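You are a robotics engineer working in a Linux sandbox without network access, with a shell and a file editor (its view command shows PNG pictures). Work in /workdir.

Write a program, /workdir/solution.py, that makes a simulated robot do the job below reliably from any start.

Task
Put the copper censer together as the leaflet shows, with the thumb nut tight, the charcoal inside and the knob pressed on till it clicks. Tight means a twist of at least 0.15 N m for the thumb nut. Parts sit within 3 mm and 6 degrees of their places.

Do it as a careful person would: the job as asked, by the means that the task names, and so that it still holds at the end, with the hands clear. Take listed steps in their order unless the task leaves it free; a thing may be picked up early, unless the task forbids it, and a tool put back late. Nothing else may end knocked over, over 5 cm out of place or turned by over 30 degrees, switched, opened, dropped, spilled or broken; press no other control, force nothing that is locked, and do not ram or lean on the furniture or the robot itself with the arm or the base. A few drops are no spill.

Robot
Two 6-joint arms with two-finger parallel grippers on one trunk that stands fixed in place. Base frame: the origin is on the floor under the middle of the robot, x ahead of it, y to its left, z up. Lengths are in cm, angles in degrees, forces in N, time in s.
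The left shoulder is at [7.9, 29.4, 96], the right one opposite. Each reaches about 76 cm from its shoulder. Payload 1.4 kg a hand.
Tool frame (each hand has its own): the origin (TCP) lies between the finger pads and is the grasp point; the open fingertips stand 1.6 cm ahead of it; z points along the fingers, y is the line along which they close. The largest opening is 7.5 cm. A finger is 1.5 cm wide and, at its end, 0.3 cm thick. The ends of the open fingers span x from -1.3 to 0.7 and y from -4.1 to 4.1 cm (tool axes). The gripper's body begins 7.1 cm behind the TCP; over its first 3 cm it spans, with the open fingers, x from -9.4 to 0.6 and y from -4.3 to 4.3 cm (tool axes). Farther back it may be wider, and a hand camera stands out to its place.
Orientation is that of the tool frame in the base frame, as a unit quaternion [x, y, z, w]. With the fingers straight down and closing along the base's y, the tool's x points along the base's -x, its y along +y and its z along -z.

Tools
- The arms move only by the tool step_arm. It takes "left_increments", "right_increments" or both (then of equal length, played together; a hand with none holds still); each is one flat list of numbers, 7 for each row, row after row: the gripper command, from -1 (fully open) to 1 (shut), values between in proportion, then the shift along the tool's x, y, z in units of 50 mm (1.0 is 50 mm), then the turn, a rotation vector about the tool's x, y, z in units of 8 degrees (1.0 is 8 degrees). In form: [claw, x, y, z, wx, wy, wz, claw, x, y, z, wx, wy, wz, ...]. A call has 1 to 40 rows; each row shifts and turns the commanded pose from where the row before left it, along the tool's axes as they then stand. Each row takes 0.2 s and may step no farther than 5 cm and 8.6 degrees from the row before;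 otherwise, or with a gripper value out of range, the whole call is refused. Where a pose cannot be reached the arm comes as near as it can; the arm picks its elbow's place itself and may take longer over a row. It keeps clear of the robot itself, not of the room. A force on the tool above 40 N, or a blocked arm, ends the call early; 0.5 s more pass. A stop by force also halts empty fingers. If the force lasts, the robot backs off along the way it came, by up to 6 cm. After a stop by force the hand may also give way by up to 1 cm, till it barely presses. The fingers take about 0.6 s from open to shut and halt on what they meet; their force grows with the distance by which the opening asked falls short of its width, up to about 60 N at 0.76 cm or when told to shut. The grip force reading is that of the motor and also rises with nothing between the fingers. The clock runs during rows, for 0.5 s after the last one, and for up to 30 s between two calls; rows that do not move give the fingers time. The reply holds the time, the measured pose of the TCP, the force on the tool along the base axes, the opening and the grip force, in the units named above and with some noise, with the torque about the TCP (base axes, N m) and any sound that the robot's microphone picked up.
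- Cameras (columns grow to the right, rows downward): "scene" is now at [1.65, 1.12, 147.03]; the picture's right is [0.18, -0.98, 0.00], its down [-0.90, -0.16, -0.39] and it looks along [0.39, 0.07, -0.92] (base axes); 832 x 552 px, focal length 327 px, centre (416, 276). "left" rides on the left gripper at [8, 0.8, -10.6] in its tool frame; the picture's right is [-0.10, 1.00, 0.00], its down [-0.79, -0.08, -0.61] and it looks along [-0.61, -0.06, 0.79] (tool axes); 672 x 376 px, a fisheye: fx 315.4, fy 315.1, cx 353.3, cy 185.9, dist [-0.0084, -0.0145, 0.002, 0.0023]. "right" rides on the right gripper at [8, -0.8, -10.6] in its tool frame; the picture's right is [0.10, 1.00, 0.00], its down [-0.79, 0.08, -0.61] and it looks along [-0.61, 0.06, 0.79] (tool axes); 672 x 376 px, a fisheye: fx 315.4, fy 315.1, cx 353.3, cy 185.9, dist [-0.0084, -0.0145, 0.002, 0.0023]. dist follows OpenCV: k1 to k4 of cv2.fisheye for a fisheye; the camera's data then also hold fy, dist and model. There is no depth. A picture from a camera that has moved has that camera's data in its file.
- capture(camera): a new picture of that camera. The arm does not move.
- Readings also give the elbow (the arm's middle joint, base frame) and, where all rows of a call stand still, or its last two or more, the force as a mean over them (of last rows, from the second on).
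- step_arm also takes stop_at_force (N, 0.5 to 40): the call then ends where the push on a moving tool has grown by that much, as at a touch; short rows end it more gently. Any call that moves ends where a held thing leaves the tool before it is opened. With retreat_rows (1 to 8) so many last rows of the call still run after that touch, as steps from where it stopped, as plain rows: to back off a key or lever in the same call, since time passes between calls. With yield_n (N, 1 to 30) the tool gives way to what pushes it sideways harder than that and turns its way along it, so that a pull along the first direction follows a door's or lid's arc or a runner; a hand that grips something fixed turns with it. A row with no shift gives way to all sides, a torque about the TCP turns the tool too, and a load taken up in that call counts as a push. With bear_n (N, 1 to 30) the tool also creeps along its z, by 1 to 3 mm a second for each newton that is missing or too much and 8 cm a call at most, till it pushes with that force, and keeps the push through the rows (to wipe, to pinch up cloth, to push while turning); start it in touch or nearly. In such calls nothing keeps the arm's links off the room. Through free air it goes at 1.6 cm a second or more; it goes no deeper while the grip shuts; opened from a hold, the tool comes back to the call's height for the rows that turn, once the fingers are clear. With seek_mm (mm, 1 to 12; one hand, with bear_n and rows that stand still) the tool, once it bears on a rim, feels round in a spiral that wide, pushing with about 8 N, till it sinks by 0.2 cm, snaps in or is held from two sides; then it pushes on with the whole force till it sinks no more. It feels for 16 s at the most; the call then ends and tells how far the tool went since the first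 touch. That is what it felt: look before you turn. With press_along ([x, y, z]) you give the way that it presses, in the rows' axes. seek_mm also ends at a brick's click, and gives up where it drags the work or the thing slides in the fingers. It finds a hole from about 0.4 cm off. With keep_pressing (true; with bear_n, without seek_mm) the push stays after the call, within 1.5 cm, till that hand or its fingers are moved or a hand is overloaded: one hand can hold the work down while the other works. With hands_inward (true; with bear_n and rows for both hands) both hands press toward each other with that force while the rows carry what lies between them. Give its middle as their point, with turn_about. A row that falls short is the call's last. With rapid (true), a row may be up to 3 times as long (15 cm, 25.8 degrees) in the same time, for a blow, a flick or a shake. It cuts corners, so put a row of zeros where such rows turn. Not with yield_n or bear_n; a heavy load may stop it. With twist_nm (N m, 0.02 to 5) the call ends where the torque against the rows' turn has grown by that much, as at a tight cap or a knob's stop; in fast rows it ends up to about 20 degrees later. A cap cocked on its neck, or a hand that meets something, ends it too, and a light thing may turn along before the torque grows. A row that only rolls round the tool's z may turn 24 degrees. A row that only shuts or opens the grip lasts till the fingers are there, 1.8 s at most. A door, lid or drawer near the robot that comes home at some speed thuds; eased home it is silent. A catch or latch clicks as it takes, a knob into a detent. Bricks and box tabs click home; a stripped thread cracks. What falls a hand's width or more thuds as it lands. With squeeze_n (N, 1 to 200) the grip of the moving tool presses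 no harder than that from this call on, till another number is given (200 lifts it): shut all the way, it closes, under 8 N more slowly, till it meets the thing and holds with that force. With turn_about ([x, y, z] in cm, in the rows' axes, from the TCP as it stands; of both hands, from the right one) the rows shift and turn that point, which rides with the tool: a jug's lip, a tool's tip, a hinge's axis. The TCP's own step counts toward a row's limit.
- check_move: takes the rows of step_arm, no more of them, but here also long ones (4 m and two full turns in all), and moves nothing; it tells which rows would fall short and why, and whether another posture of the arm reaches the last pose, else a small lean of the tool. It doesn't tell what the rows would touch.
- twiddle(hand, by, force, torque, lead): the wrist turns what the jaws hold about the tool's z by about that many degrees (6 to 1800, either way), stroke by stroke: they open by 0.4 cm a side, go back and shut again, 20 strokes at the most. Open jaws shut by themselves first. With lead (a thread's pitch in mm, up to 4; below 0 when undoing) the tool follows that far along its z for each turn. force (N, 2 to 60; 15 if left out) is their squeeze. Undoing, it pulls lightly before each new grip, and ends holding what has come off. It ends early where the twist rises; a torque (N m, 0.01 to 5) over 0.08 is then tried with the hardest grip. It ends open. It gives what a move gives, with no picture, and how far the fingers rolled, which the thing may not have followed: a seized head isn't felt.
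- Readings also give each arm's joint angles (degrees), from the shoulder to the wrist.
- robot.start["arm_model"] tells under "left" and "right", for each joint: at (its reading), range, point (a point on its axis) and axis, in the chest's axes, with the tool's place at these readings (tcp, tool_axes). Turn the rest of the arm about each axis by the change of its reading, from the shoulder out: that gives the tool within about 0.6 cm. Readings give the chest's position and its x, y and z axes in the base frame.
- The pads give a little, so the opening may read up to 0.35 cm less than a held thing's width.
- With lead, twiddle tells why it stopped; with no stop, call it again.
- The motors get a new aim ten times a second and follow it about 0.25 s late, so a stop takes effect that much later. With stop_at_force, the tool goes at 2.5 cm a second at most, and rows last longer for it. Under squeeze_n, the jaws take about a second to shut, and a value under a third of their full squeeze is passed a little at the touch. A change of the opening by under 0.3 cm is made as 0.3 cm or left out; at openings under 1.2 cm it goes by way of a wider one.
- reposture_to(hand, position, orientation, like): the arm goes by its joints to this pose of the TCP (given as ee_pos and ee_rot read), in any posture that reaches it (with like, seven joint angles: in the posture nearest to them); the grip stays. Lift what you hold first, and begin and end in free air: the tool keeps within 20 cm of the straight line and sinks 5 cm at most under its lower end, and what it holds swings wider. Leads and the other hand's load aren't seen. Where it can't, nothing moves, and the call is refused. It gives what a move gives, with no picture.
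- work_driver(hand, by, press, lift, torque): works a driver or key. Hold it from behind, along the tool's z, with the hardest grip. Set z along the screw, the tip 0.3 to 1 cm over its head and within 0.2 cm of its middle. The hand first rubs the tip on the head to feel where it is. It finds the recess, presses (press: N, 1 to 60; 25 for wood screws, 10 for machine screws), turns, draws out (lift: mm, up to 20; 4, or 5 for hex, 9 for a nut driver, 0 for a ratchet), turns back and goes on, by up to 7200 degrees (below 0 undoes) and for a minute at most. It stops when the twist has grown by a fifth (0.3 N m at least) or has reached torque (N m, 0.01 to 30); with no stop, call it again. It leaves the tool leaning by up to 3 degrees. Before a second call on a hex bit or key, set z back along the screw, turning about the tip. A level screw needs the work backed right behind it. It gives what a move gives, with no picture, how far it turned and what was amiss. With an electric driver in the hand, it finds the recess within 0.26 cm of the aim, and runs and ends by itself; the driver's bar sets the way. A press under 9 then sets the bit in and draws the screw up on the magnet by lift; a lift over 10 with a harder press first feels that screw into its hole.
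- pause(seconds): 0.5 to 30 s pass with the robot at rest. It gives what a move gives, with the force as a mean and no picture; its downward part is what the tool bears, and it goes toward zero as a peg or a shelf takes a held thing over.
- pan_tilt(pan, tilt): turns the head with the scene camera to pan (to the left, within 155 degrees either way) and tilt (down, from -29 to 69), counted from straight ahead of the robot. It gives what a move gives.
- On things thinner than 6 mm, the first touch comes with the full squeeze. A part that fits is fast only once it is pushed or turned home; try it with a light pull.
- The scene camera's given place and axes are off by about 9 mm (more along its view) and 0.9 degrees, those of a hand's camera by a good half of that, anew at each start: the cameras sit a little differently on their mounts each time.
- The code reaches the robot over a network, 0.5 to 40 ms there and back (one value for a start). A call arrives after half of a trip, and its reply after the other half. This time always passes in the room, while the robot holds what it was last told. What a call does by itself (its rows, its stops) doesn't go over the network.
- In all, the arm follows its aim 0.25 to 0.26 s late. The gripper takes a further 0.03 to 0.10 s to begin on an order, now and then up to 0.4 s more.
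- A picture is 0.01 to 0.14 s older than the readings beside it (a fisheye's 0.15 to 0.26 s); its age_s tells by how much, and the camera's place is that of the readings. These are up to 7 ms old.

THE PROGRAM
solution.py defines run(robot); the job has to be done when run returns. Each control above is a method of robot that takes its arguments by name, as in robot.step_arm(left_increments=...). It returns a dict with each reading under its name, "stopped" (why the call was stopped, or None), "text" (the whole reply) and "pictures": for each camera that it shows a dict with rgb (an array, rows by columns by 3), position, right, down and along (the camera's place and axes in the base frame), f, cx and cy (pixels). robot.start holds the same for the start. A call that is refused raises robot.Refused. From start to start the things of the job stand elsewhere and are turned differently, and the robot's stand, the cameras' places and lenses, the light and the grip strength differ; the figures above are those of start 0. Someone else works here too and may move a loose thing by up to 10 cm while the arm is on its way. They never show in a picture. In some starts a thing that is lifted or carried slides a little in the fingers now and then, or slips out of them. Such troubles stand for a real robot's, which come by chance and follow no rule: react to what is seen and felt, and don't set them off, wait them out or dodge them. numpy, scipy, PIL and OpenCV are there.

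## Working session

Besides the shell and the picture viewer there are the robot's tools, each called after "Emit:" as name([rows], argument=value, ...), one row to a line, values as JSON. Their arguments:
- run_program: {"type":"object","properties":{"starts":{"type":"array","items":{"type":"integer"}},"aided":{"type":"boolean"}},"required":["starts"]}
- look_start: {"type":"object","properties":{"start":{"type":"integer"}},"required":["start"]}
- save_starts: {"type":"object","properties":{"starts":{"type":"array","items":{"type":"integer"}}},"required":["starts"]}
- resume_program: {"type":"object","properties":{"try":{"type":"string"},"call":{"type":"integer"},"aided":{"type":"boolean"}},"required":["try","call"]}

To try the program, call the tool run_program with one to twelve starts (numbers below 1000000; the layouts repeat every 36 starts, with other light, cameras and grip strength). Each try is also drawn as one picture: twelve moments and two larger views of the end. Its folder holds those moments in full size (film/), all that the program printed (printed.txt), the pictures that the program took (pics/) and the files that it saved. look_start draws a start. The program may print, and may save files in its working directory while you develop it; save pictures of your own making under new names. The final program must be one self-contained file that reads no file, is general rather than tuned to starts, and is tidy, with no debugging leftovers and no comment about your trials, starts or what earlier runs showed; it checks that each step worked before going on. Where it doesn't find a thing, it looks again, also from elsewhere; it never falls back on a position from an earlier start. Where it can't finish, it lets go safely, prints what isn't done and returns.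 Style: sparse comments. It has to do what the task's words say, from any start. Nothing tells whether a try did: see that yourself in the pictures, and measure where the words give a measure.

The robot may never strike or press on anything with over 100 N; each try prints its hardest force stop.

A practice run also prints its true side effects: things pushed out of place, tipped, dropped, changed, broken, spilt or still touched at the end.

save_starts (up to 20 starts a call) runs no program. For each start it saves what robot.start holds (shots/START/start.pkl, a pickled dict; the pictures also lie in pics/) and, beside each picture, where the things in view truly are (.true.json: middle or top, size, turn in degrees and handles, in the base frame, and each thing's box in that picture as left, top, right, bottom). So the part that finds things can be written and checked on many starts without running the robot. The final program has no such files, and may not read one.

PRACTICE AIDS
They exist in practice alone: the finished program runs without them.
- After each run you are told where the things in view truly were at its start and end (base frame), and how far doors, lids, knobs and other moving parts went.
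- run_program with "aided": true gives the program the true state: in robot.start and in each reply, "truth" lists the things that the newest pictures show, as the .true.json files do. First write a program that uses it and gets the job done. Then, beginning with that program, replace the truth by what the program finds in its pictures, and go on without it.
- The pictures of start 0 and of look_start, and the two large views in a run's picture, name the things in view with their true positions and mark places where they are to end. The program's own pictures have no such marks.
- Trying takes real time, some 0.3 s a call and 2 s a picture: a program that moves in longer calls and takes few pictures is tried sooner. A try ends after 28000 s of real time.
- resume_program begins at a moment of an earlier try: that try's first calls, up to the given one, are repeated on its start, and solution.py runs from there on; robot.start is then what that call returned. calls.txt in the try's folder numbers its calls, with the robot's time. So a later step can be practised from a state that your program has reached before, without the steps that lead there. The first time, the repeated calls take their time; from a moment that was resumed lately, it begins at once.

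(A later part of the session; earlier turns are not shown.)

```bash
cd /workdir; ls; wc -l dev/*.py; cat build.sh
```

```text
build.sh
dev
dev_ctx5
dev_ctx6
dev_ctx7
ov.sh
ov2.sh
pics
runs
seg.sh
sh2.sh
shots
show.sh
solution.py
start0
    74 dev/base.py
   158 dev/bench.py
    87 dev/bundle.py
     3 dev/ck.py
     3 dev/ck_018_197.py
    61 dev/dbg.py
     4 dev/ed.py
    24 dev/errmodel.py
    49 dev/fingers.py
    49 dev/fingfit.py
   217 dev/hands.py
    86 dev/lib.py
    13 dev/looks.py
     3 dev/mkres.py
    17 dev/mont.py
   354 dev/motion.py
   196 dev/motion_old.py
   237 dev/plan.py
    44 dev/plantest.py
    20 dev/plot.py
   101 dev/right.py
    13 dev/seats.py
    21 dev/shapes.py
   176 dev/sight.py
    55 dev/survey.py
    21 dev/t1.py
    34 dev/t10.py
    26 dev/t11.py
    15 dev/t12.py
    18 dev/t13.py
    14 dev/t14.py
     8 dev/t15.py
    13 dev/t16.py
    15 dev/t2.py
    26 dev/t20.py
    23 dev/t21.py
    11 dev/t22.py
    23 dev/t23.py
     8 dev/t24.py
    13 dev/t25.py
    28 dev/t26.py
     5 dev/t3.py
    25 dev/t4.py
    10 dev/t5.py
    21 dev/t6.py
    16 dev/t7.py
    14 dev/t8.py
    11 dev/t9.py
   332 dev/task.py
    13 dev/top.py
    16 dev/tq.py
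   191 dev/vision.py
    37 dev/x1.py
    38 dev/x2.py
    11 dev/x3.py
    22 dev/x4.py
    37 dev/x5.py
  3160 total
#!/bin/bash
cd /workdir/dev
cat motion.py vision.py shapes.py seats.py sight.py fingers.py survey.py bench.py plan.py hands.py right.py task.py dbg.py $@ > ../solution.py
python3 -c "import ast;ast.parse(open('/workdir/solution.py').read())"
```

```bash
cd /workdir; cat dev/hands.py
```

```text
class Handler(Planner):
    """Takes parts up and puts them down."""

    def find(self, cam, groups):
        """Search a picture for lost groups of parts; gives those that it does not show."""
        for group in list(groups):
            at = find_on_table(cam, group, self.standing())
            if at is not None:
                shift = at - group[0].at
                for part in group:
                    part.at, part.doubt, part.lost = part.at + shift, 2.0 if self.bounds is None else 1.0, False
                    part.fallen = self.bounds is not None and part.name in LIES and not part.fitted
                dbg('found', group[0].name, at, (at - true_at(group[0].name))[:2] if group[0].name in TRUTH else '')
        return [group for group in groups if group[0].lost]

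    def survey(self):
        """Park both arms and find the parts in the scene picture; the hands look for what that does not show."""
        for arm in self.arms:
            self.park(arm)
        cam = self.scene()
        for group in self.groups():
            score = search(cam, group, 1.2, [part for part in self.standing() if part not in group])[0]
            dbg('   still', group[0].name, score)
            for part in group:
                part.lost = group[0].doubt > 3 or (score is not None and score < 0.4)
        lost = [part for part in self.parts.values() if part.lost and all(arm.load is not part for arm in self.arms)]
        groups = [[part for part in lost if part.fitted]] * self.parts['foot'].lost + [[part] for part in lost if not part.fitted]
        groups = self.find(cam, groups)
        if groups:
            groups = self.find(self.scene(50), groups)
        if self.bounds is None and self.standing():
            self.bounds = find_bounds(cam, self.standing())
        for aside in (14, 30, 0) if self.bounds else ():
            for arm in self.arms:
                if groups:
                    self.overlook(arm, aside)
                    groups = self.find(arm.view, groups)
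        if groups:
            raise Trouble('cannot find the ' + ', the '.join(NAMES[group[0].name] for group in groups))

    def overlook(self, arm, aside):
        """Look over the table with a hand's camera."""
        middle = np.array([self.bounds[0] + 15, np.mean(self.bounds[1]), TABLE])
        top = max(part.top() for part in self.parts.values())
        p = np.array([min(middle[0] - 8, 40), middle[1] * 0.5 + arm.side * aside, max(TABLE + 19, top + 8)])
        self.travel(arm, p, attitude(arm.heading(middle), 16))
        self.look(arm)

    def get_bearings(self):
        """Find the parts, then look with each hand's camera, which also shows how far the scene camera is off."""
        self.survey()
        sighted = {part: part.at.copy() for part in self.standing() if part.doubt > 1}
        for arm in self.arms:
            self.overlook(arm, 9)
        shift = np.median([part.at - at for part, at in sighted.items()] or [np.zeros(3)], 0)
        front, span, leaflet = self.bounds
        self.bounds = (front + shift[0], np.add(span, shift[1]), np.add(leaflet, shift[[0, 1, 1]]))
        self.scene_shift = self.scene_shift + shift
        dbg('bounds', self.bounds, shift)

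    def park(self, arm):
        p = np.array([20.0, arm.side * 50, 100])
        if np.linalg.norm(arm.p - p) > 5:
            if self.bounds is None:
                arm.follow(arm.sweep(arm.ik(p, attitude(arm.heading(p), 15))))
            else:
                self.travel(arm, p, attitude(arm.heading(p), 15), 4.0)

    def within_reach(self, arm, p, R):
        """The pose, leaning further out where the arm would not reach it otherwise."""
        out, across, _ = attitude(arm.heading(p), 0).T * [[-1], [1], [1]]
        more = max(least_lean(arm, p) - np.degrees(np.arcsin(R[:, 2] @ out)), 0)
        if arm.ik(p, R, arm.q, spare=1) is not None:
            return p, R
        for extra in np.arange(more, more + 25, 4):
            if arm.ik(p, turn(-np.radians(extra) * across) @ R, spare=1) is not None:
                return p, turn(-np.radians(extra) * across) @ R
        return p, R

    def travel(self, arm, p, R, step=2.5):
        """Go to a pose by the lowest way that is clear."""
        for other in self.arms:
            if other is not arm and np.linalg.norm(p[:2] - [20, arm.side * 50]) > 5:
                self.park(other)
        balls = hand_balls(max(arm.width, FULL_OPEN * (1 - arm.claw) / 2), arm.hold)
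        (p, R), best = self.within_reach(arm, p, R), None
        for z in np.arange(min(arm.p[2], p[2]), max(TABLE + 33, p[2] + 1), 2.0):
            start, end = (np.r_[at[:2], max(z, at[2])] for at in (arm.p, p))
            rise = arm.way(*self.within_reach(arm, start, arm.R), 2.0) if start[2] > arm.p[2] + 0.1 else [arm.q]
            over = arm.ik(*self.within_reach(arm, end, R))
            if rise is None or over is None:
                continue
            across = arm.sweep(over, step, rise[-1])
            sink = arm.way(p, R, 1.5, over) if end[2] > p[2] + 0.1 else []
            if sink is None:
                continue
            ps, Rs = (np.array(v) for v in zip(*map(arm.fk, arm.sweep(over, 1.0, rise[-1]))))
            gaps = np.minimum(room(ps, Rs, balls, self.standing(), self.bounds[2]),
                              (ps[:, 2:] + Rs[:, 2] @ balls[:, :3].T - balls[:, 3]).min(1) - TABLE)
            margin = np.min(gaps - np.clip(0.6 + 0.3 * np.linalg.norm(ps - p, axis=1), 0, 2.5))
            if not best or margin > best[0]:
                best = (margin, rise + across + sink)
            if margin > 0:
                break
        if not best or best[0] < -2.5:
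            raise Trouble(f'the {arm.name} arm has no clear way to {np.round(p)}')
        dbg('travel', arm.name, p, 'z', z, 'margin', round(best[0], 1), len(best[1]))
        arm.follow(best[1])
        dbg('   at', arm.p - p, np.degrees(turn_of(arm.R @ R.T)), 'sag', arm.sag)

    def sight(self, arm, part, ignored=None):
        if part not in self.look(arm, part, ignored):
            next(group for group in self.groups() if part in group)[0].doubt = 5.0
            raise Trouble(f'the {NAMES[part.name]} is not where it was')

    def grasp(self, part, route):
        arm, grip = route.arm, GRIPS[part.name]

        def pose(above):
            p, R = taking_pose(part, route.yaw, route.lean, route.side)
            return p + above * unit(UP - R[2, 1] * R[:, 1]), R

        dbg('PICK', part.name, route[2:], arm.name)
        p, R = pose(0)
        clear = part.top() - (p + R @ PAD)[2] + 0.8
        arm.claw = 1 - 2 * (grip.width + 1.2 if part.at[2] > TABLE + 5 else grip.opening) / FULL_OPEN
        self.travel(arm, *pose(clear + 3.5))
        self.sight(arm, part)
        arm.go(*self.within_reach(arm, *pose(clear + 0.5 + max(abs(R[2, 0]) - 0.45, 0) * 3)), step=0.9)
        self.sight(arm, part)
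        arm.go(*pose(0.1), step=0.7)
        self.sight(arm, part)
        p, R = pose(0)
        dbg('   miss', arm.p - p)
        if np.linalg.norm((arm.p - p)[:2]) > 0.7:
            arm.go(p, R, step=0.5)
        arm.place(PAD, p + R @ PAD, 0.15, 0.22)
        dbg('   miss', arm.p - p)
        arm.grip(0, grip.squeeze, 6)
        dbg('   width', arm.width, 'moved', arm.p - p)
        if abs(arm.width - grip.width) > 0.3:
            raise Trouble(f'the fingers missed the {NAMES[part.name]}')
        part.lost, part.fitted = True, part.name == 'foot'
        arm.load, arm.hold, arm.route = part, part.moved(arm.R.T, -arm.R.T @ arm.p), route
        arm.hold_seen = False
        arm.bear(grip.weight)
        if not route.side:
            arm.hold.at[1] -= arm.hold.point(grip.height)[1]

    def pick(self, part, route):
        arm = route.arm
        self.grasp(part, route)
        p, R = self.within_reach(arm, arm.p + UP * 2.0, arm.R)
        for _ in range(5):
            arm.go(p, R, step=1.0)
            dbg('   lift', arm.p - p, arm.sag)
            if arm.p[2] > p[2] - 0.7:
                break
        self.look(arm)

    def holding_pose(self, arm, at, yaw):
        """The tool's pose that has the held part at `at`: upright, or tipped as its route says."""
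        Q = tipping(yaw, arm.route.tilt)
        R = Q @ attitude(yaw, arm.route.lean, -RIM_SLOPE * arm.route.side)
        R = turn(np.cross(R @ arm.hold.up, Q @ UP)) @ R
        return at - R @ arm.hold.at, R

    def let_go(self, arm, gap):
        """Let the support take the weight, then open by `gap` on either side."""
        part = arm.load
        arm.bear(0)
        arm.press(PAD, 0)
        part.at[:2], part.doubt, part.lost = arm.held().at[:2], 0.5, False
        arm.load = arm.hold = None
        arm.grip(min(arm.width + 2 * gap, FULL_OPEN), rows=4)

    def withdraw(self, arm, part):
        """Rise from a part; at first by the shoulder alone, so that the fingers do not stray sideways."""
        top = max(other.top() for other in self.standing()
                  if np.linalg.norm((other.at - part.at)[:2]) < 1)
        arm.dip(PAD, min(arm.spot(PAD)[2] + 1.6, part.top() + 1.0))
        arm.go(*self.within_reach(arm, np.r_[arm.p[:2], max(top + 3.2, arm.p[2] + 1.0)], arm.R), step=1.0)

    def lower(self, arm, at, yaw, step=0.6, pushes=4):
        """Lower the held part till it rests at `at`; gives how far it stays above that."""
        arm.go(*self.holding_pose(arm, at - UP * 0.15, yaw), step=step, free=False)
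        for _ in range(pushes):
            dbg('   lower', arm.held().at - at)
            if arm.held().at[2] < at[2] + 0.05:
                break
            arm.push(-0.4 * UP)
        return arm.held().at[2] - at[2]

    def shift_part(self, part, route):
        self.pick(part, route)
        self.put_down(route.arm, route.end, route.end_yaw)

    def put_down(self, arm, spot, yaw):
        part = arm.load
        goal = resting(part.shape, spot, yaw, arm.route.tilt)
        self.travel(arm, *self.holding_pose(arm, goal.at + UP * 2.0, yaw))
        self.look(arm)
        self.lower(arm, goal.at, yaw)
        self.look(arm)
        part.at, part.up, part.fallen = goal.at, goal.up, part.fallen or arm.route.tilt != 0
        self.let_go(arm, 0.6)
        self.withdraw(arm, part)
        if not part.fallen:
            self.sight(arm, part)

    def put_aside(self, arm):
        place = self.free_place(arm, arm.load, [arm.route.lean + arm.route.tilt], arm.route.side)
        if not place:
            raise Trouble(f'there is no room for the {NAMES[arm.load.name]}')
        self.put_down(arm, *place)
```

```bash
cd /workdir; cat dev/task.py dev/right.py
```

```text
class Builder(Righter):
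    """Puts the censer together."""

    def seat(self, name):
        return np.r_[self.parts['foot'].at[:2], TABLE + SEATS[name]]

    def make_room(self, site):
        """Bring the foot to the site, and move each part that the censer would bar."""
        for _ in range(8):
            moves = self.clearing_moves(site)[1]
            if not moves:
                break
            self.shift_part(*moves[0])
            if moves[0][0].name == 'foot':
                site = self.seat('foot')

    def place_foot(self):
        site = self.choose_site()
        dbg('site', site)
        self.make_room(site)
        if np.linalg.norm(site - self.seat('foot')) > 2:
            raise Trouble('the foot is not where both hands can work on it')

    def fetch(self, name):
        """Take a part up for the censer, if need be by way of a place on the table; the hand leans more only if it must."""
        part, self.leeway = self.parts[name], 0
        self.make_room(self.seat('foot'))
        for _ in range(8):
            route = self.next_move(part, self.seat('foot'), self.others(part))
            if route and route.end[2] > TABLE + 1:
                self.pick(part, route)
                return route
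            move = (part, route) if route else self.leeway and self.unblocking_move(part, self.seat('foot'))
            if move:
                self.shift_part(*move)
            else:
                self.leeway = min(self.leeway + 5, 12)
        raise Trouble(f'there is no way to bring the {NAMES[name]} to the censer')

    def hover(self, arm, base, z, yaw):
        """Hold the part a little above the level z, over the axis of the part `base`."""
        top = max(part.top() for part in self.groups()[0])
        if np.linalg.norm((arm.held().at - base.at)[:2]) > 1.2 or arm.held().at[2] < z:
            self.travel(arm, *self.holding_pose(arm, np.r_[base.at[:2], max(z + 4.0, top + 2.0)], yaw))
            self.sight(arm, base)
        for _ in range(3):
            arm.go(*self.within_reach(arm, *self.holding_pose(arm, np.r_[base.at[:2], z + 1.5], yaw)), step=0.6)
            self.sight(arm, base)
            miss = arm.held().at - np.r_[base.at[:2], z + 1.5]
            dbg('   over', miss)
            if abs(miss[2]) < 0.7 and np.linalg.norm(miss[:2]) < 0.7:
                break

    def touch_down(self, arm, base, z, offset):
        arm.nudge(arm.hold.at, np.r_[base.at[:2] + offset, z], 0.06, 4)
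        arm.dip(arm.hold.at, z - 0.7)

    def back_off(self, arm, base, z, yaw):
        arm.dip(arm.hold.at, z + 1.2)
        self.sight(arm, base)
        p, R = self.within_reach(arm, *self.holding_pose(arm, np.r_[base.at[:2], z + 1.5], yaw))
        if np.linalg.norm(turn_of(R @ arm.R.T)) > np.radians(3):
            arm.go(p, R)
            self.sight(arm, base)

    def peck(self, arm, base, z, yaw, test):
        """Set the held part down at the level z, each time where it most likely goes in, till the test says so."""
        steps = np.arange(-20, 21) * 0.025
        grid = np.stack(np.meshgrid(steps, steps), -1)
        ways = attitude(arm.heading(base.at), 0)[:2, :2]
        odds = np.exp(-0.5 * ((grid @ ways / (0.2, 0.11)) ** 2).sum(-1))
        self.hover(arm, base, z, yaw)
        for _ in range(14):
            offset = grid.reshape(-1, 2)[cv2.GaussianBlur(odds, (0, 0), 3).argmax()]
            self.touch_down(arm, base, z, offset)
            tried = (arm.held().at - base.at)[:2]
            dbg('   peck', offset @ ways, '->', tried @ ways, round(arm.held().at[2] - z, 2))
            if test(arm, base, z):
                return
            odds *= 1 - 0.85 * np.exp(-(np.linalg.norm(grid - tried, axis=-1) / 0.13) ** 4)
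            self.back_off(arm, base, z, yaw)
        raise Trouble(f'the {NAMES[arm.load.name]} does not go on')

    def miss(self, arm, base, z):
        """Look how far the held part is from the level z on the axis of `base`: sideways and upward."""
        self.sight(arm, base)
        miss = arm.held().at - np.r_[base.at[:2], z]
        dbg('   MISS', miss, tell(arm.load.name, base.name))
        return np.linalg.norm(miss[:2]), miss[2]

    def sunk(self, arm, base, z):
        """Tell whether the held part has gone in below the level z; a stir helps it off a chamfer."""
        depth = DEPTHS.get(arm.load.name, 0.4)
        if arm.held().at[2] > z - 0.4:
            arm.stir(1.0, 1.8)
            dbg('   stirred', arm.held().at - np.r_[base.at[:2], z])
        if arm.held().at[2] > z - depth:
            return False
        aside, above = self.miss(arm, base, z)
        return above < -depth and aside < (0.6 if above < -0.4 else 0.25)

    def caught(self, arm, base, z):
        """Turn the nut on the rod's tip; a light pull then tells whether the thread has taken it."""
        arm.stir(1.0, 1.8)
        arm.follow(arm.orbit(arm.held().at, STROKE, arm.p, arm.R, -0.15), False)
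        level = arm.held().at[2]
        arm.dip(arm.hold.at, level + 1.0)
        dbg('   pull', level - z, arm.held().at[2] - level)
        return arm.held().at[2] < level + 0.55

    def offset_seen(self, arm, part):
        """How far a part on the censer is from its place and how much it tilts; None where the picture is unclear."""
        self.sight(arm, self.parts['foot'], part if part.shape.mark else None)
        seen, share = fit_body(arm.view, part, self.others(part), (0.5, 0.5, 0.02) if part.shape.mark else 0.3,
                               0.2 if part.shape.mark else 4, (10, 6, 4, 3, 2, 2))
        dbg('   share', share, seen.at - part.at)
        if part.shape.mark:
            seen = seen if part.name == 'pan' and share > 0.35 else part
            shift, contrast = find_mark(arm.view, seen)
            dbg('   mark', shift, contrast)
            return (seen.at + shift - part.at, 0.0) if contrast > 0.6 else None
        return (seen.at - part.at, np.degrees(np.linalg.norm(seen.up[:2]))) if share > 0.35 else None

    def sits(self, arm, part, slack=0.0):
        """Look at a part on the censer, if need be also from lower down, and tell whether it is in its place."""
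        part.at, views = self.seat(part.name), []
        for again in (False, True):
            if again:
                back = attitude(arm.yaw(), 0)[:, 0]
                arm.go(*self.within_reach(arm, arm.p + 3 * back + 0.5 * UP, attitude(arm.yaw(), max(arm.route.lean + 5, 28))))
            view = self.offset_seen(arm, part)
            dbg('   SITS', part.name, view, tell(part.name, 'bowl' if SEATS[part.name] > 8 else 'foot'))
            if view:
                views.append(view)
                shift, tilt = (np.mean(v, 0) for v in zip(*views))
                miss = max(np.linalg.norm(shift), np.linalg.norm((part.at + shift - self.support(part).at)[:2]))
                if part.name in THREADED or miss < SLACK[part.name] + slack and tilt < 4.5:
                    part.at = part.at + shift * bool(part.shape.mark)
                    return True
        if not views:
            part.fitted, part.lost = False, True
            raise Trouble(f'the {NAMES[part.name]} is not on the censer')
        part.at = part.at + shift
        return False

    def support(self, part):
        return self.parts[SUPPORTS.get(part.name, 'foot')]

    def release(self, arm):
        part = arm.load
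        part.at[2], part.fitted = TABLE + SEATS[part.name], True
        self.let_go(arm, GRIPS[part.name].release)
        self.withdraw(arm, part)

    def fit(self, name, insert):
        """Fetch a part, put it on and let go; it is gripped anew for as long as it does not sit right."""
        part, route = self.parts[name], self.fetch(name)
        for attempt in range(5):
            insert(route.arm, route.end_yaw)
            meant = route.arm.held().at - self.seat(name)
            self.release(route.arm)
            if self.sits(route.arm, part, 0.015 * attempt):
                checkpoint(self)
                return
            part.stray = np.clip(0.6 * (part.at - self.seat(name) - meant)[:2], -0.2, 0.2)
            self.pick(part, route._replace(yaw=route.end_yaw))
        raise Trouble(f'the {NAMES[name]} does not sit right')

    def thread(self, arm, yaw):
        name, foot = arm.load.name, self.parts['foot']
        self.peck(arm, foot, TABLE + ROD, yaw, self.sunk)
        arm.grip(0, GRIPS[name].squeeze / 4)
        self.lower(arm, self.seat(name), yaw)
        self.miss(arm, foot, TABLE + SEATS[name])

    def set_in(self, arm, yaw):
        """Bring the pan or the charcoal to just over its seat; pressing it down would drag it aside."""
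        part, bowl = arm.load, self.parts['bowl']
        z, offset = TABLE + SEATS[part.name], np.zeros(2)
        self.hover(arm, bowl, z, yaw)
        for attempt in range(12):
            goal = (self.support(part).at - bowl.at)[:2] / 2 - part.stray
            gap = max(0.25, PAN_RIM + 0.15 - arm.spot(TIP)[2] + arm.held().at[2])
            arm.nudge(arm.hold.at, np.r_[bowl.at[:2] + goal + offset, z + gap], 0.05, 4)
            arm.dip(arm.hold.at, z + gap, 2.5)
            self.sight(arm, bowl)
            miss = arm.held().middle()[:2] - bowl.at[:2] - goal
            above = arm.held().at[2] - z - gap
            dbg('   SET', offset, '->', miss, 'gap', round(gap, 2), round(above, 2), tell(part.name, 'bowl'))
            if -0.15 - (gap == 0.25) < above < 0.35 and np.linalg.norm(miss) < 0.1 + 0.012 * attempt:
                return
            offset = np.clip(offset - 0.4 * miss, -0.3, 0.3)
            if above < 0.7:
                arm.dip(arm.hold.at, z + 1.2)
        raise Trouble(f'the {NAMES[part.name]} does not come to the middle')

    def cover(self, arm, yaw):
        self.peck(arm, self.parts['bowl'], self.parts['bowl'].top(), yaw, self.sunk)

    def clicked(self):
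        return 'snap' in self.link.heard or 'click' in self.link.heard

    def press_home(self, arm):
        """Press the held knob ever harder till it clicks."""
        for force in (10, 16, 16, 22):
            if not self.clicked():
                arm.press(arm.hold.at, force)
                dbg('   press', force, arm.held().at - self.seat('knob'))
            if not self.clicked() and force == 16:
                arm.stir(0.6, 1.2)
        arm.press(arm.hold.at, 10)
        arm.press(arm.hold.at, 1)

    def fit_knob(self):
        """Put the knob on the lid's peg and press; till it clicks, it is gripped anew, which sets it straight."""
        knob, lid = self.parts['knob'], self.parts['lid']
        if knob.fitted and self.clicked():
            return
        route = self.fetch('knob')
        arm, self.link.heard = route.arm, ''
        self.peck(arm, lid, lid.top(), route.end_yaw, self.sunk)
        for _ in range(4):
            self.press_home(arm)
            self.release(arm)
            if self.clicked():
                self.look(arm); dbg('KNOB', tell('knob', 'lid'))
                return
            self.sits(arm, knob)
            self.grasp(knob, route._replace(yaw=route.end_yaw))
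        raise Trouble('the knob does not click')

    def start_nut(self):
        route = self.fetch('nut')
        nut, foot = self.parts['nut'], self.parts['foot']
        self.peck(route.arm, foot, TABLE + ROD, route.end_yaw, self.caught)
        self.let_go(route.arm, GRIPS['nut'].release)
        nut.at, nut.fitted = np.r_[foot.at[:2], TABLE + ROD - 0.22], True

    def stroke(self, arm, angle, force, look):
        """Roll back, grip the nut and turn it by `angle`, pressing down with `force`; gives the twist read at the end."""
        nut, grip = self.parts['nut'], GRIPS['nut']
        pose = grasp_pose('nut', nut.at - UP * 0.1, arm.yaw(), grip.lean, 0)
        arm.follow(arm.orbit(nut.at, STROKE - angle, *pose))
        if look:
            self.sight(arm, nut)
        arm.place(PAD, nut.at + UP * (grip.height - 0.1), 0.25, 0.25)
        miss = arm.spot(PAD) - nut.at
        arm.grip(0, grip.squeeze, 5)
        if abs(arm.width - grip.width) > 0.3:
            raise Trouble('the fingers missed the thumb nut')
        if force:
            arm.press(PAD, force)
        begun = arm.roll()
        arm.follow(arm.orbit(nut.at, STROKE, arm.p, arm.R, -0.12, 4 if force else 8), False, force)
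        twist = self.link.state[arm.name + '_ft_torque'][2]
        nut.at[2] = max(nut.at[2] - PITCH * (arm.roll() - begun) / 360, TABLE + SEATS['nut'])
        dbg('   stroke', force, round(arm.roll() - begun), 'pad', miss, 'twist', twist, 'lag', (arm.aim - arm.q - arm.sag)[5].round(2), tell('nut', 'foot') if look else '')
        arm.press(PAD, 0)
        arm.grip(TURNING_WIDTH, rows=3)
        return twist

    def holds_twist(self, arm, idle):
        """The foot would spin before the nut is tight, so these short strokes press it onto the table."""
        good = 0
        for force in (12, 12, 18, 18):
            twist = self.stroke(arm, 55, force, True) - idle
            good += twist > TIGHT + 0.08
            if good == 2 or twist < 0.08:
                break
        return good == 2

    def tighten(self):
        nut, lean = self.parts['nut'], GRIPS['nut'].lean
        far = {arm: np.linalg.norm(nut.at[:2] - arm.base) for arm in self.arms}
        arm = min(self.arms, key=lambda arm: np.linalg.norm(arm.p - nut.at))
        if np.linalg.norm(arm.p - nut.at) < 4 and far[arm] > max(45, min(far.values()) + 1.5):
            self.withdraw(arm, nut)
        if np.linalg.norm(arm.p - nut.at) > 3:
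            arm = min(far, key=far.get)
            arm.claw = 1 - 2 * TURNING_WIDTH / FULL_OPEN
            self.travel(arm, *grasp_pose('nut', nut.at + UP * 4, arm.heading(nut.at), lean, 0))
            self.sight(arm, nut)
            arm.go(*grasp_pose('nut', nut.at, arm.heading(nut.at), lean, 0), step=0.7)
        for stroke in range(22):
            near = nut.at[2] < TABLE + SEATS['nut'] + 0.2
            twist = self.stroke(arm, 2 * STROKE, 0, near or stroke % 2 == 0)
            idle = np.median(self.twists or [0.08])
            if not near:
                self.twists.append(twist)
            if (twist > idle + 0.06 or nut.at[2] == TABLE + SEATS['nut']) and self.holds_twist(arm, idle):
                nut.at = self.seat('nut')
                self.withdraw(arm, nut)
                self.look(arm); dbg('TIGHT', tell('nut', 'foot')); checkpoint(self)
                return
        raise Trouble('the thumb nut does not get tight')

    def recover(self):
        """Free the hands and look for everything anew."""
        for arm in self.arms:
            if not arm.load:
                arm.press(PAD, 0)
                arm.grip(np.clip(arm.width + 1.2, 2.5, FULL_OPEN), rows=4)
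        self.survey()
        for arm in self.arms:
            if arm.load:
                self.put_aside(arm)

    def persist(self, step, *arguments):
        for attempt in range(6):
            try:
                if attempt:
                    self.recover()
                return step(*arguments)
            except Trouble as trouble:
                dbg('RETRY', trouble)
                if attempt == 5:
                    raise

    def steps(self):
        return [('find the parts', self.get_bearings),
                ('stand the foot within reach', self.place_foot),
                ('put the stem on the rod', self.fit, 'stem', self.thread),
                ('put the ash dish on the rod', self.fit, 'dish', self.thread),
                ('put the bowl on the rod', self.fit, 'bowl', self.thread),
                ('start the thumb nut', self.start_nut),
                ('tighten the thumb nut', self.tighten),
                ('stand the fire pan in the bowl', self.fit, 'pan', self.set_in),
                ('lay the charcoal on the pan', self.fit, 'disc', self.set_in),
                ('put the lid on', self.fit, 'lid', self.cover),
                ('press the knob on', self.fit_knob)]


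LEANS = (-38, 46)
STAGES = {0: (0, 15), 90: (100, 6), 180: (200, 6)}


def best_stage(lean):
    """For a grasp at this lean to a part's axis: the cost and the tilt of the best way to put the part down."""
    options = [(np.inf, 0)]
    for rest, (cost, tolerance) in STAGES.items():
        for off in range(-tolerance, tolerance + 1, 3):
            options += [(cost + 25 * (off / tolerance) ** 2 + 0.01 * (lean + tilt - 4) ** 2, tilt)
                        for tilt in (off + rest, off - rest) if LEANS[0] <= lean + tilt <= LEANS[1]]
    return min(options)


def lies(part):
    """The ways in which a part can rest on the table, as headings and tilts."""
    yaws = range(0, 180 if part.name in REVERSIBLE else 360, 30)
    return [(0, 0)] + [(yaw, tilt) for tilt in LIES.get(part.name, ()) for yaw in (yaws if tilt < 180 else [0])]


def fit_lies(cam, part, others):
    """Fit each way in which the part can rest to a picture; gives scores and bodies, the best first."""
    fits = []
    for yaw, tilt in lies(part):
        body = resting(part.shape, part.middle(), yaw, tilt)
        score, shift = search(cam, [body], 3.5, others, (0.93, 1.0, 1.07))
        if score and score > 0.25:
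            body = resting(part.shape, on_level(cam, body.middle() + shift, body.middle()[2]), yaw, tilt)
            seen, share = fit_body(cam, body, others, (0.5, 0.5, 0.3), (1, 1, 15), (12, 10, 8, 6, 4, 3, 2, 2))
            score = share * (1 + 0.3 * inner_edges(cam, seen) + 0.03 * seen.up[:2] @ part.up[:2])
            fits.append((score, resting(part.shape, on_level(cam, seen.middle(), body.middle()[2]), seen.heading(), tilt)))
    return sorted(fits, key=lambda fit: -fit[0])


class Righter(Handler):
    """Stands fallen parts up again. The hand leans too little for more than a quarter turn at a time."""

    def lies_seen(self, arm, part):
        self.look(arm, ignored=part)
        fits = fit_lies(arm.view, part, self.others(part))
        dbg('   LIES', part.name, ' '.join(f'{s:.2f}:{b.tilt():.0f}/{b.heading():.0f}' for s, b in fits[:5]), TRUTH.get(part.name, {}).get('tilt'))
        return fits

    def inspect(self, part):
        """Look from near by how a fallen part lies."""
        arm = min(self.arms, key=lambda arm: np.linalg.norm(part.at[:2] - arm.base) - 15 * (np.linalg.norm(arm.p - part.at) < 12))
        yaw = arm.heading(part.at)
        arm.claw = -1.0
        self.travel(arm, *self.within_reach(arm, np.r_[part.middle()[:2], part.top() + 5], attitude(yaw, 10)))
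        fits = self.lies_seen(arm, part)
        if not fits or fits[0][0] < 0.45:
            part.doubt = 5.0
            raise Trouble(f'the {NAMES[part.name]} is not where it was')
        part.at, part.up, part.doubt = fits[0][1].at, fits[0][1].up, 0.5

    def turning_grasps(self, part, others):
        """The clear grasps of a tipped part, each with its cost and with the tilt at which it is to be put down."""
        balls, grasps = hand_balls(GRIPS[part.name].opening), []
        for side in (1, -1) if part.name == 'bowl' else (0,):
            for lean in range(10, 41, 6) if side else range(-178, 180, 4):
                cost, tilt = best_stage(lean)
                for yaw in range(0, 360, 15):
                    p, R = taking_pose(part, yaw, lean, side)
                    pitch, bank = np.degrees(np.arcsin(-R[2, :2].clip(-1, 1)))
                    if R[2, 2] < -0.6 and LEANS[0] - 0.5 < pitch < LEANS[1] + 0.5 and abs(bank) < (40 if side else 16):
                        gap = room(p + UP * [[0], [5]], R, balls, others, self.bounds[2]).min()
                        if gap > 0.3:
                            strain = 0.01 * (pitch - 4) ** 2 + (0.02 if side else 0.1) * bank ** 2 + 20 * max(1.5 - gap, 0)
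                            grasps.append((cost + strain, lean, side, yaw, tilt))
        return grasps

    def turning_route(self, part):
        """The move that brings a tipped part nearest to upright, or at least to where it can be turned; or None."""
        ways = [part]
        if part.name in REVERSIBLE:
            ways.append(Part(part.name, part.point(part.shape.height)))
            ways[1].up = -part.up
        grasps = [(*grasp, way.at, way.up) for way in ways for grasp in self.turning_grasps(way, self.others(part))]
        places = {}
        for cost, lean, side, yaw, tilt, part.at, part.up in sorted(grasps, key=lambda grasp: grasp[0]):
            leans = (lean + tilt,) if abs(tilt) < 45 else LEANS
            for arm in sorted(self.arms, key=lambda arm: np.linalg.norm(part.at[:2] - arm.base)):
                if places.get((arm, leans, side), True) and arm.reaches(*taking_pose(part, yaw, lean, side), 4.0):
                    place = places[arm, leans, side] = self.free_place(arm, part, leans, side)
                    if place:
                        return Route(cost, arm, lean, side, yaw, place[1], place[0], tilt)
        return None

    def set_upright(self, part):
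        for _ in range(6):
            self.inspect(part)
            if part.tilt() < 1:
                part.fallen = False
                return
            route = self.turning_route(part)
            if not route:
                break
            self.shift_part(part, route)
        raise Trouble(f'the {NAMES[part.name]} has fallen over and cannot be stood up')
```

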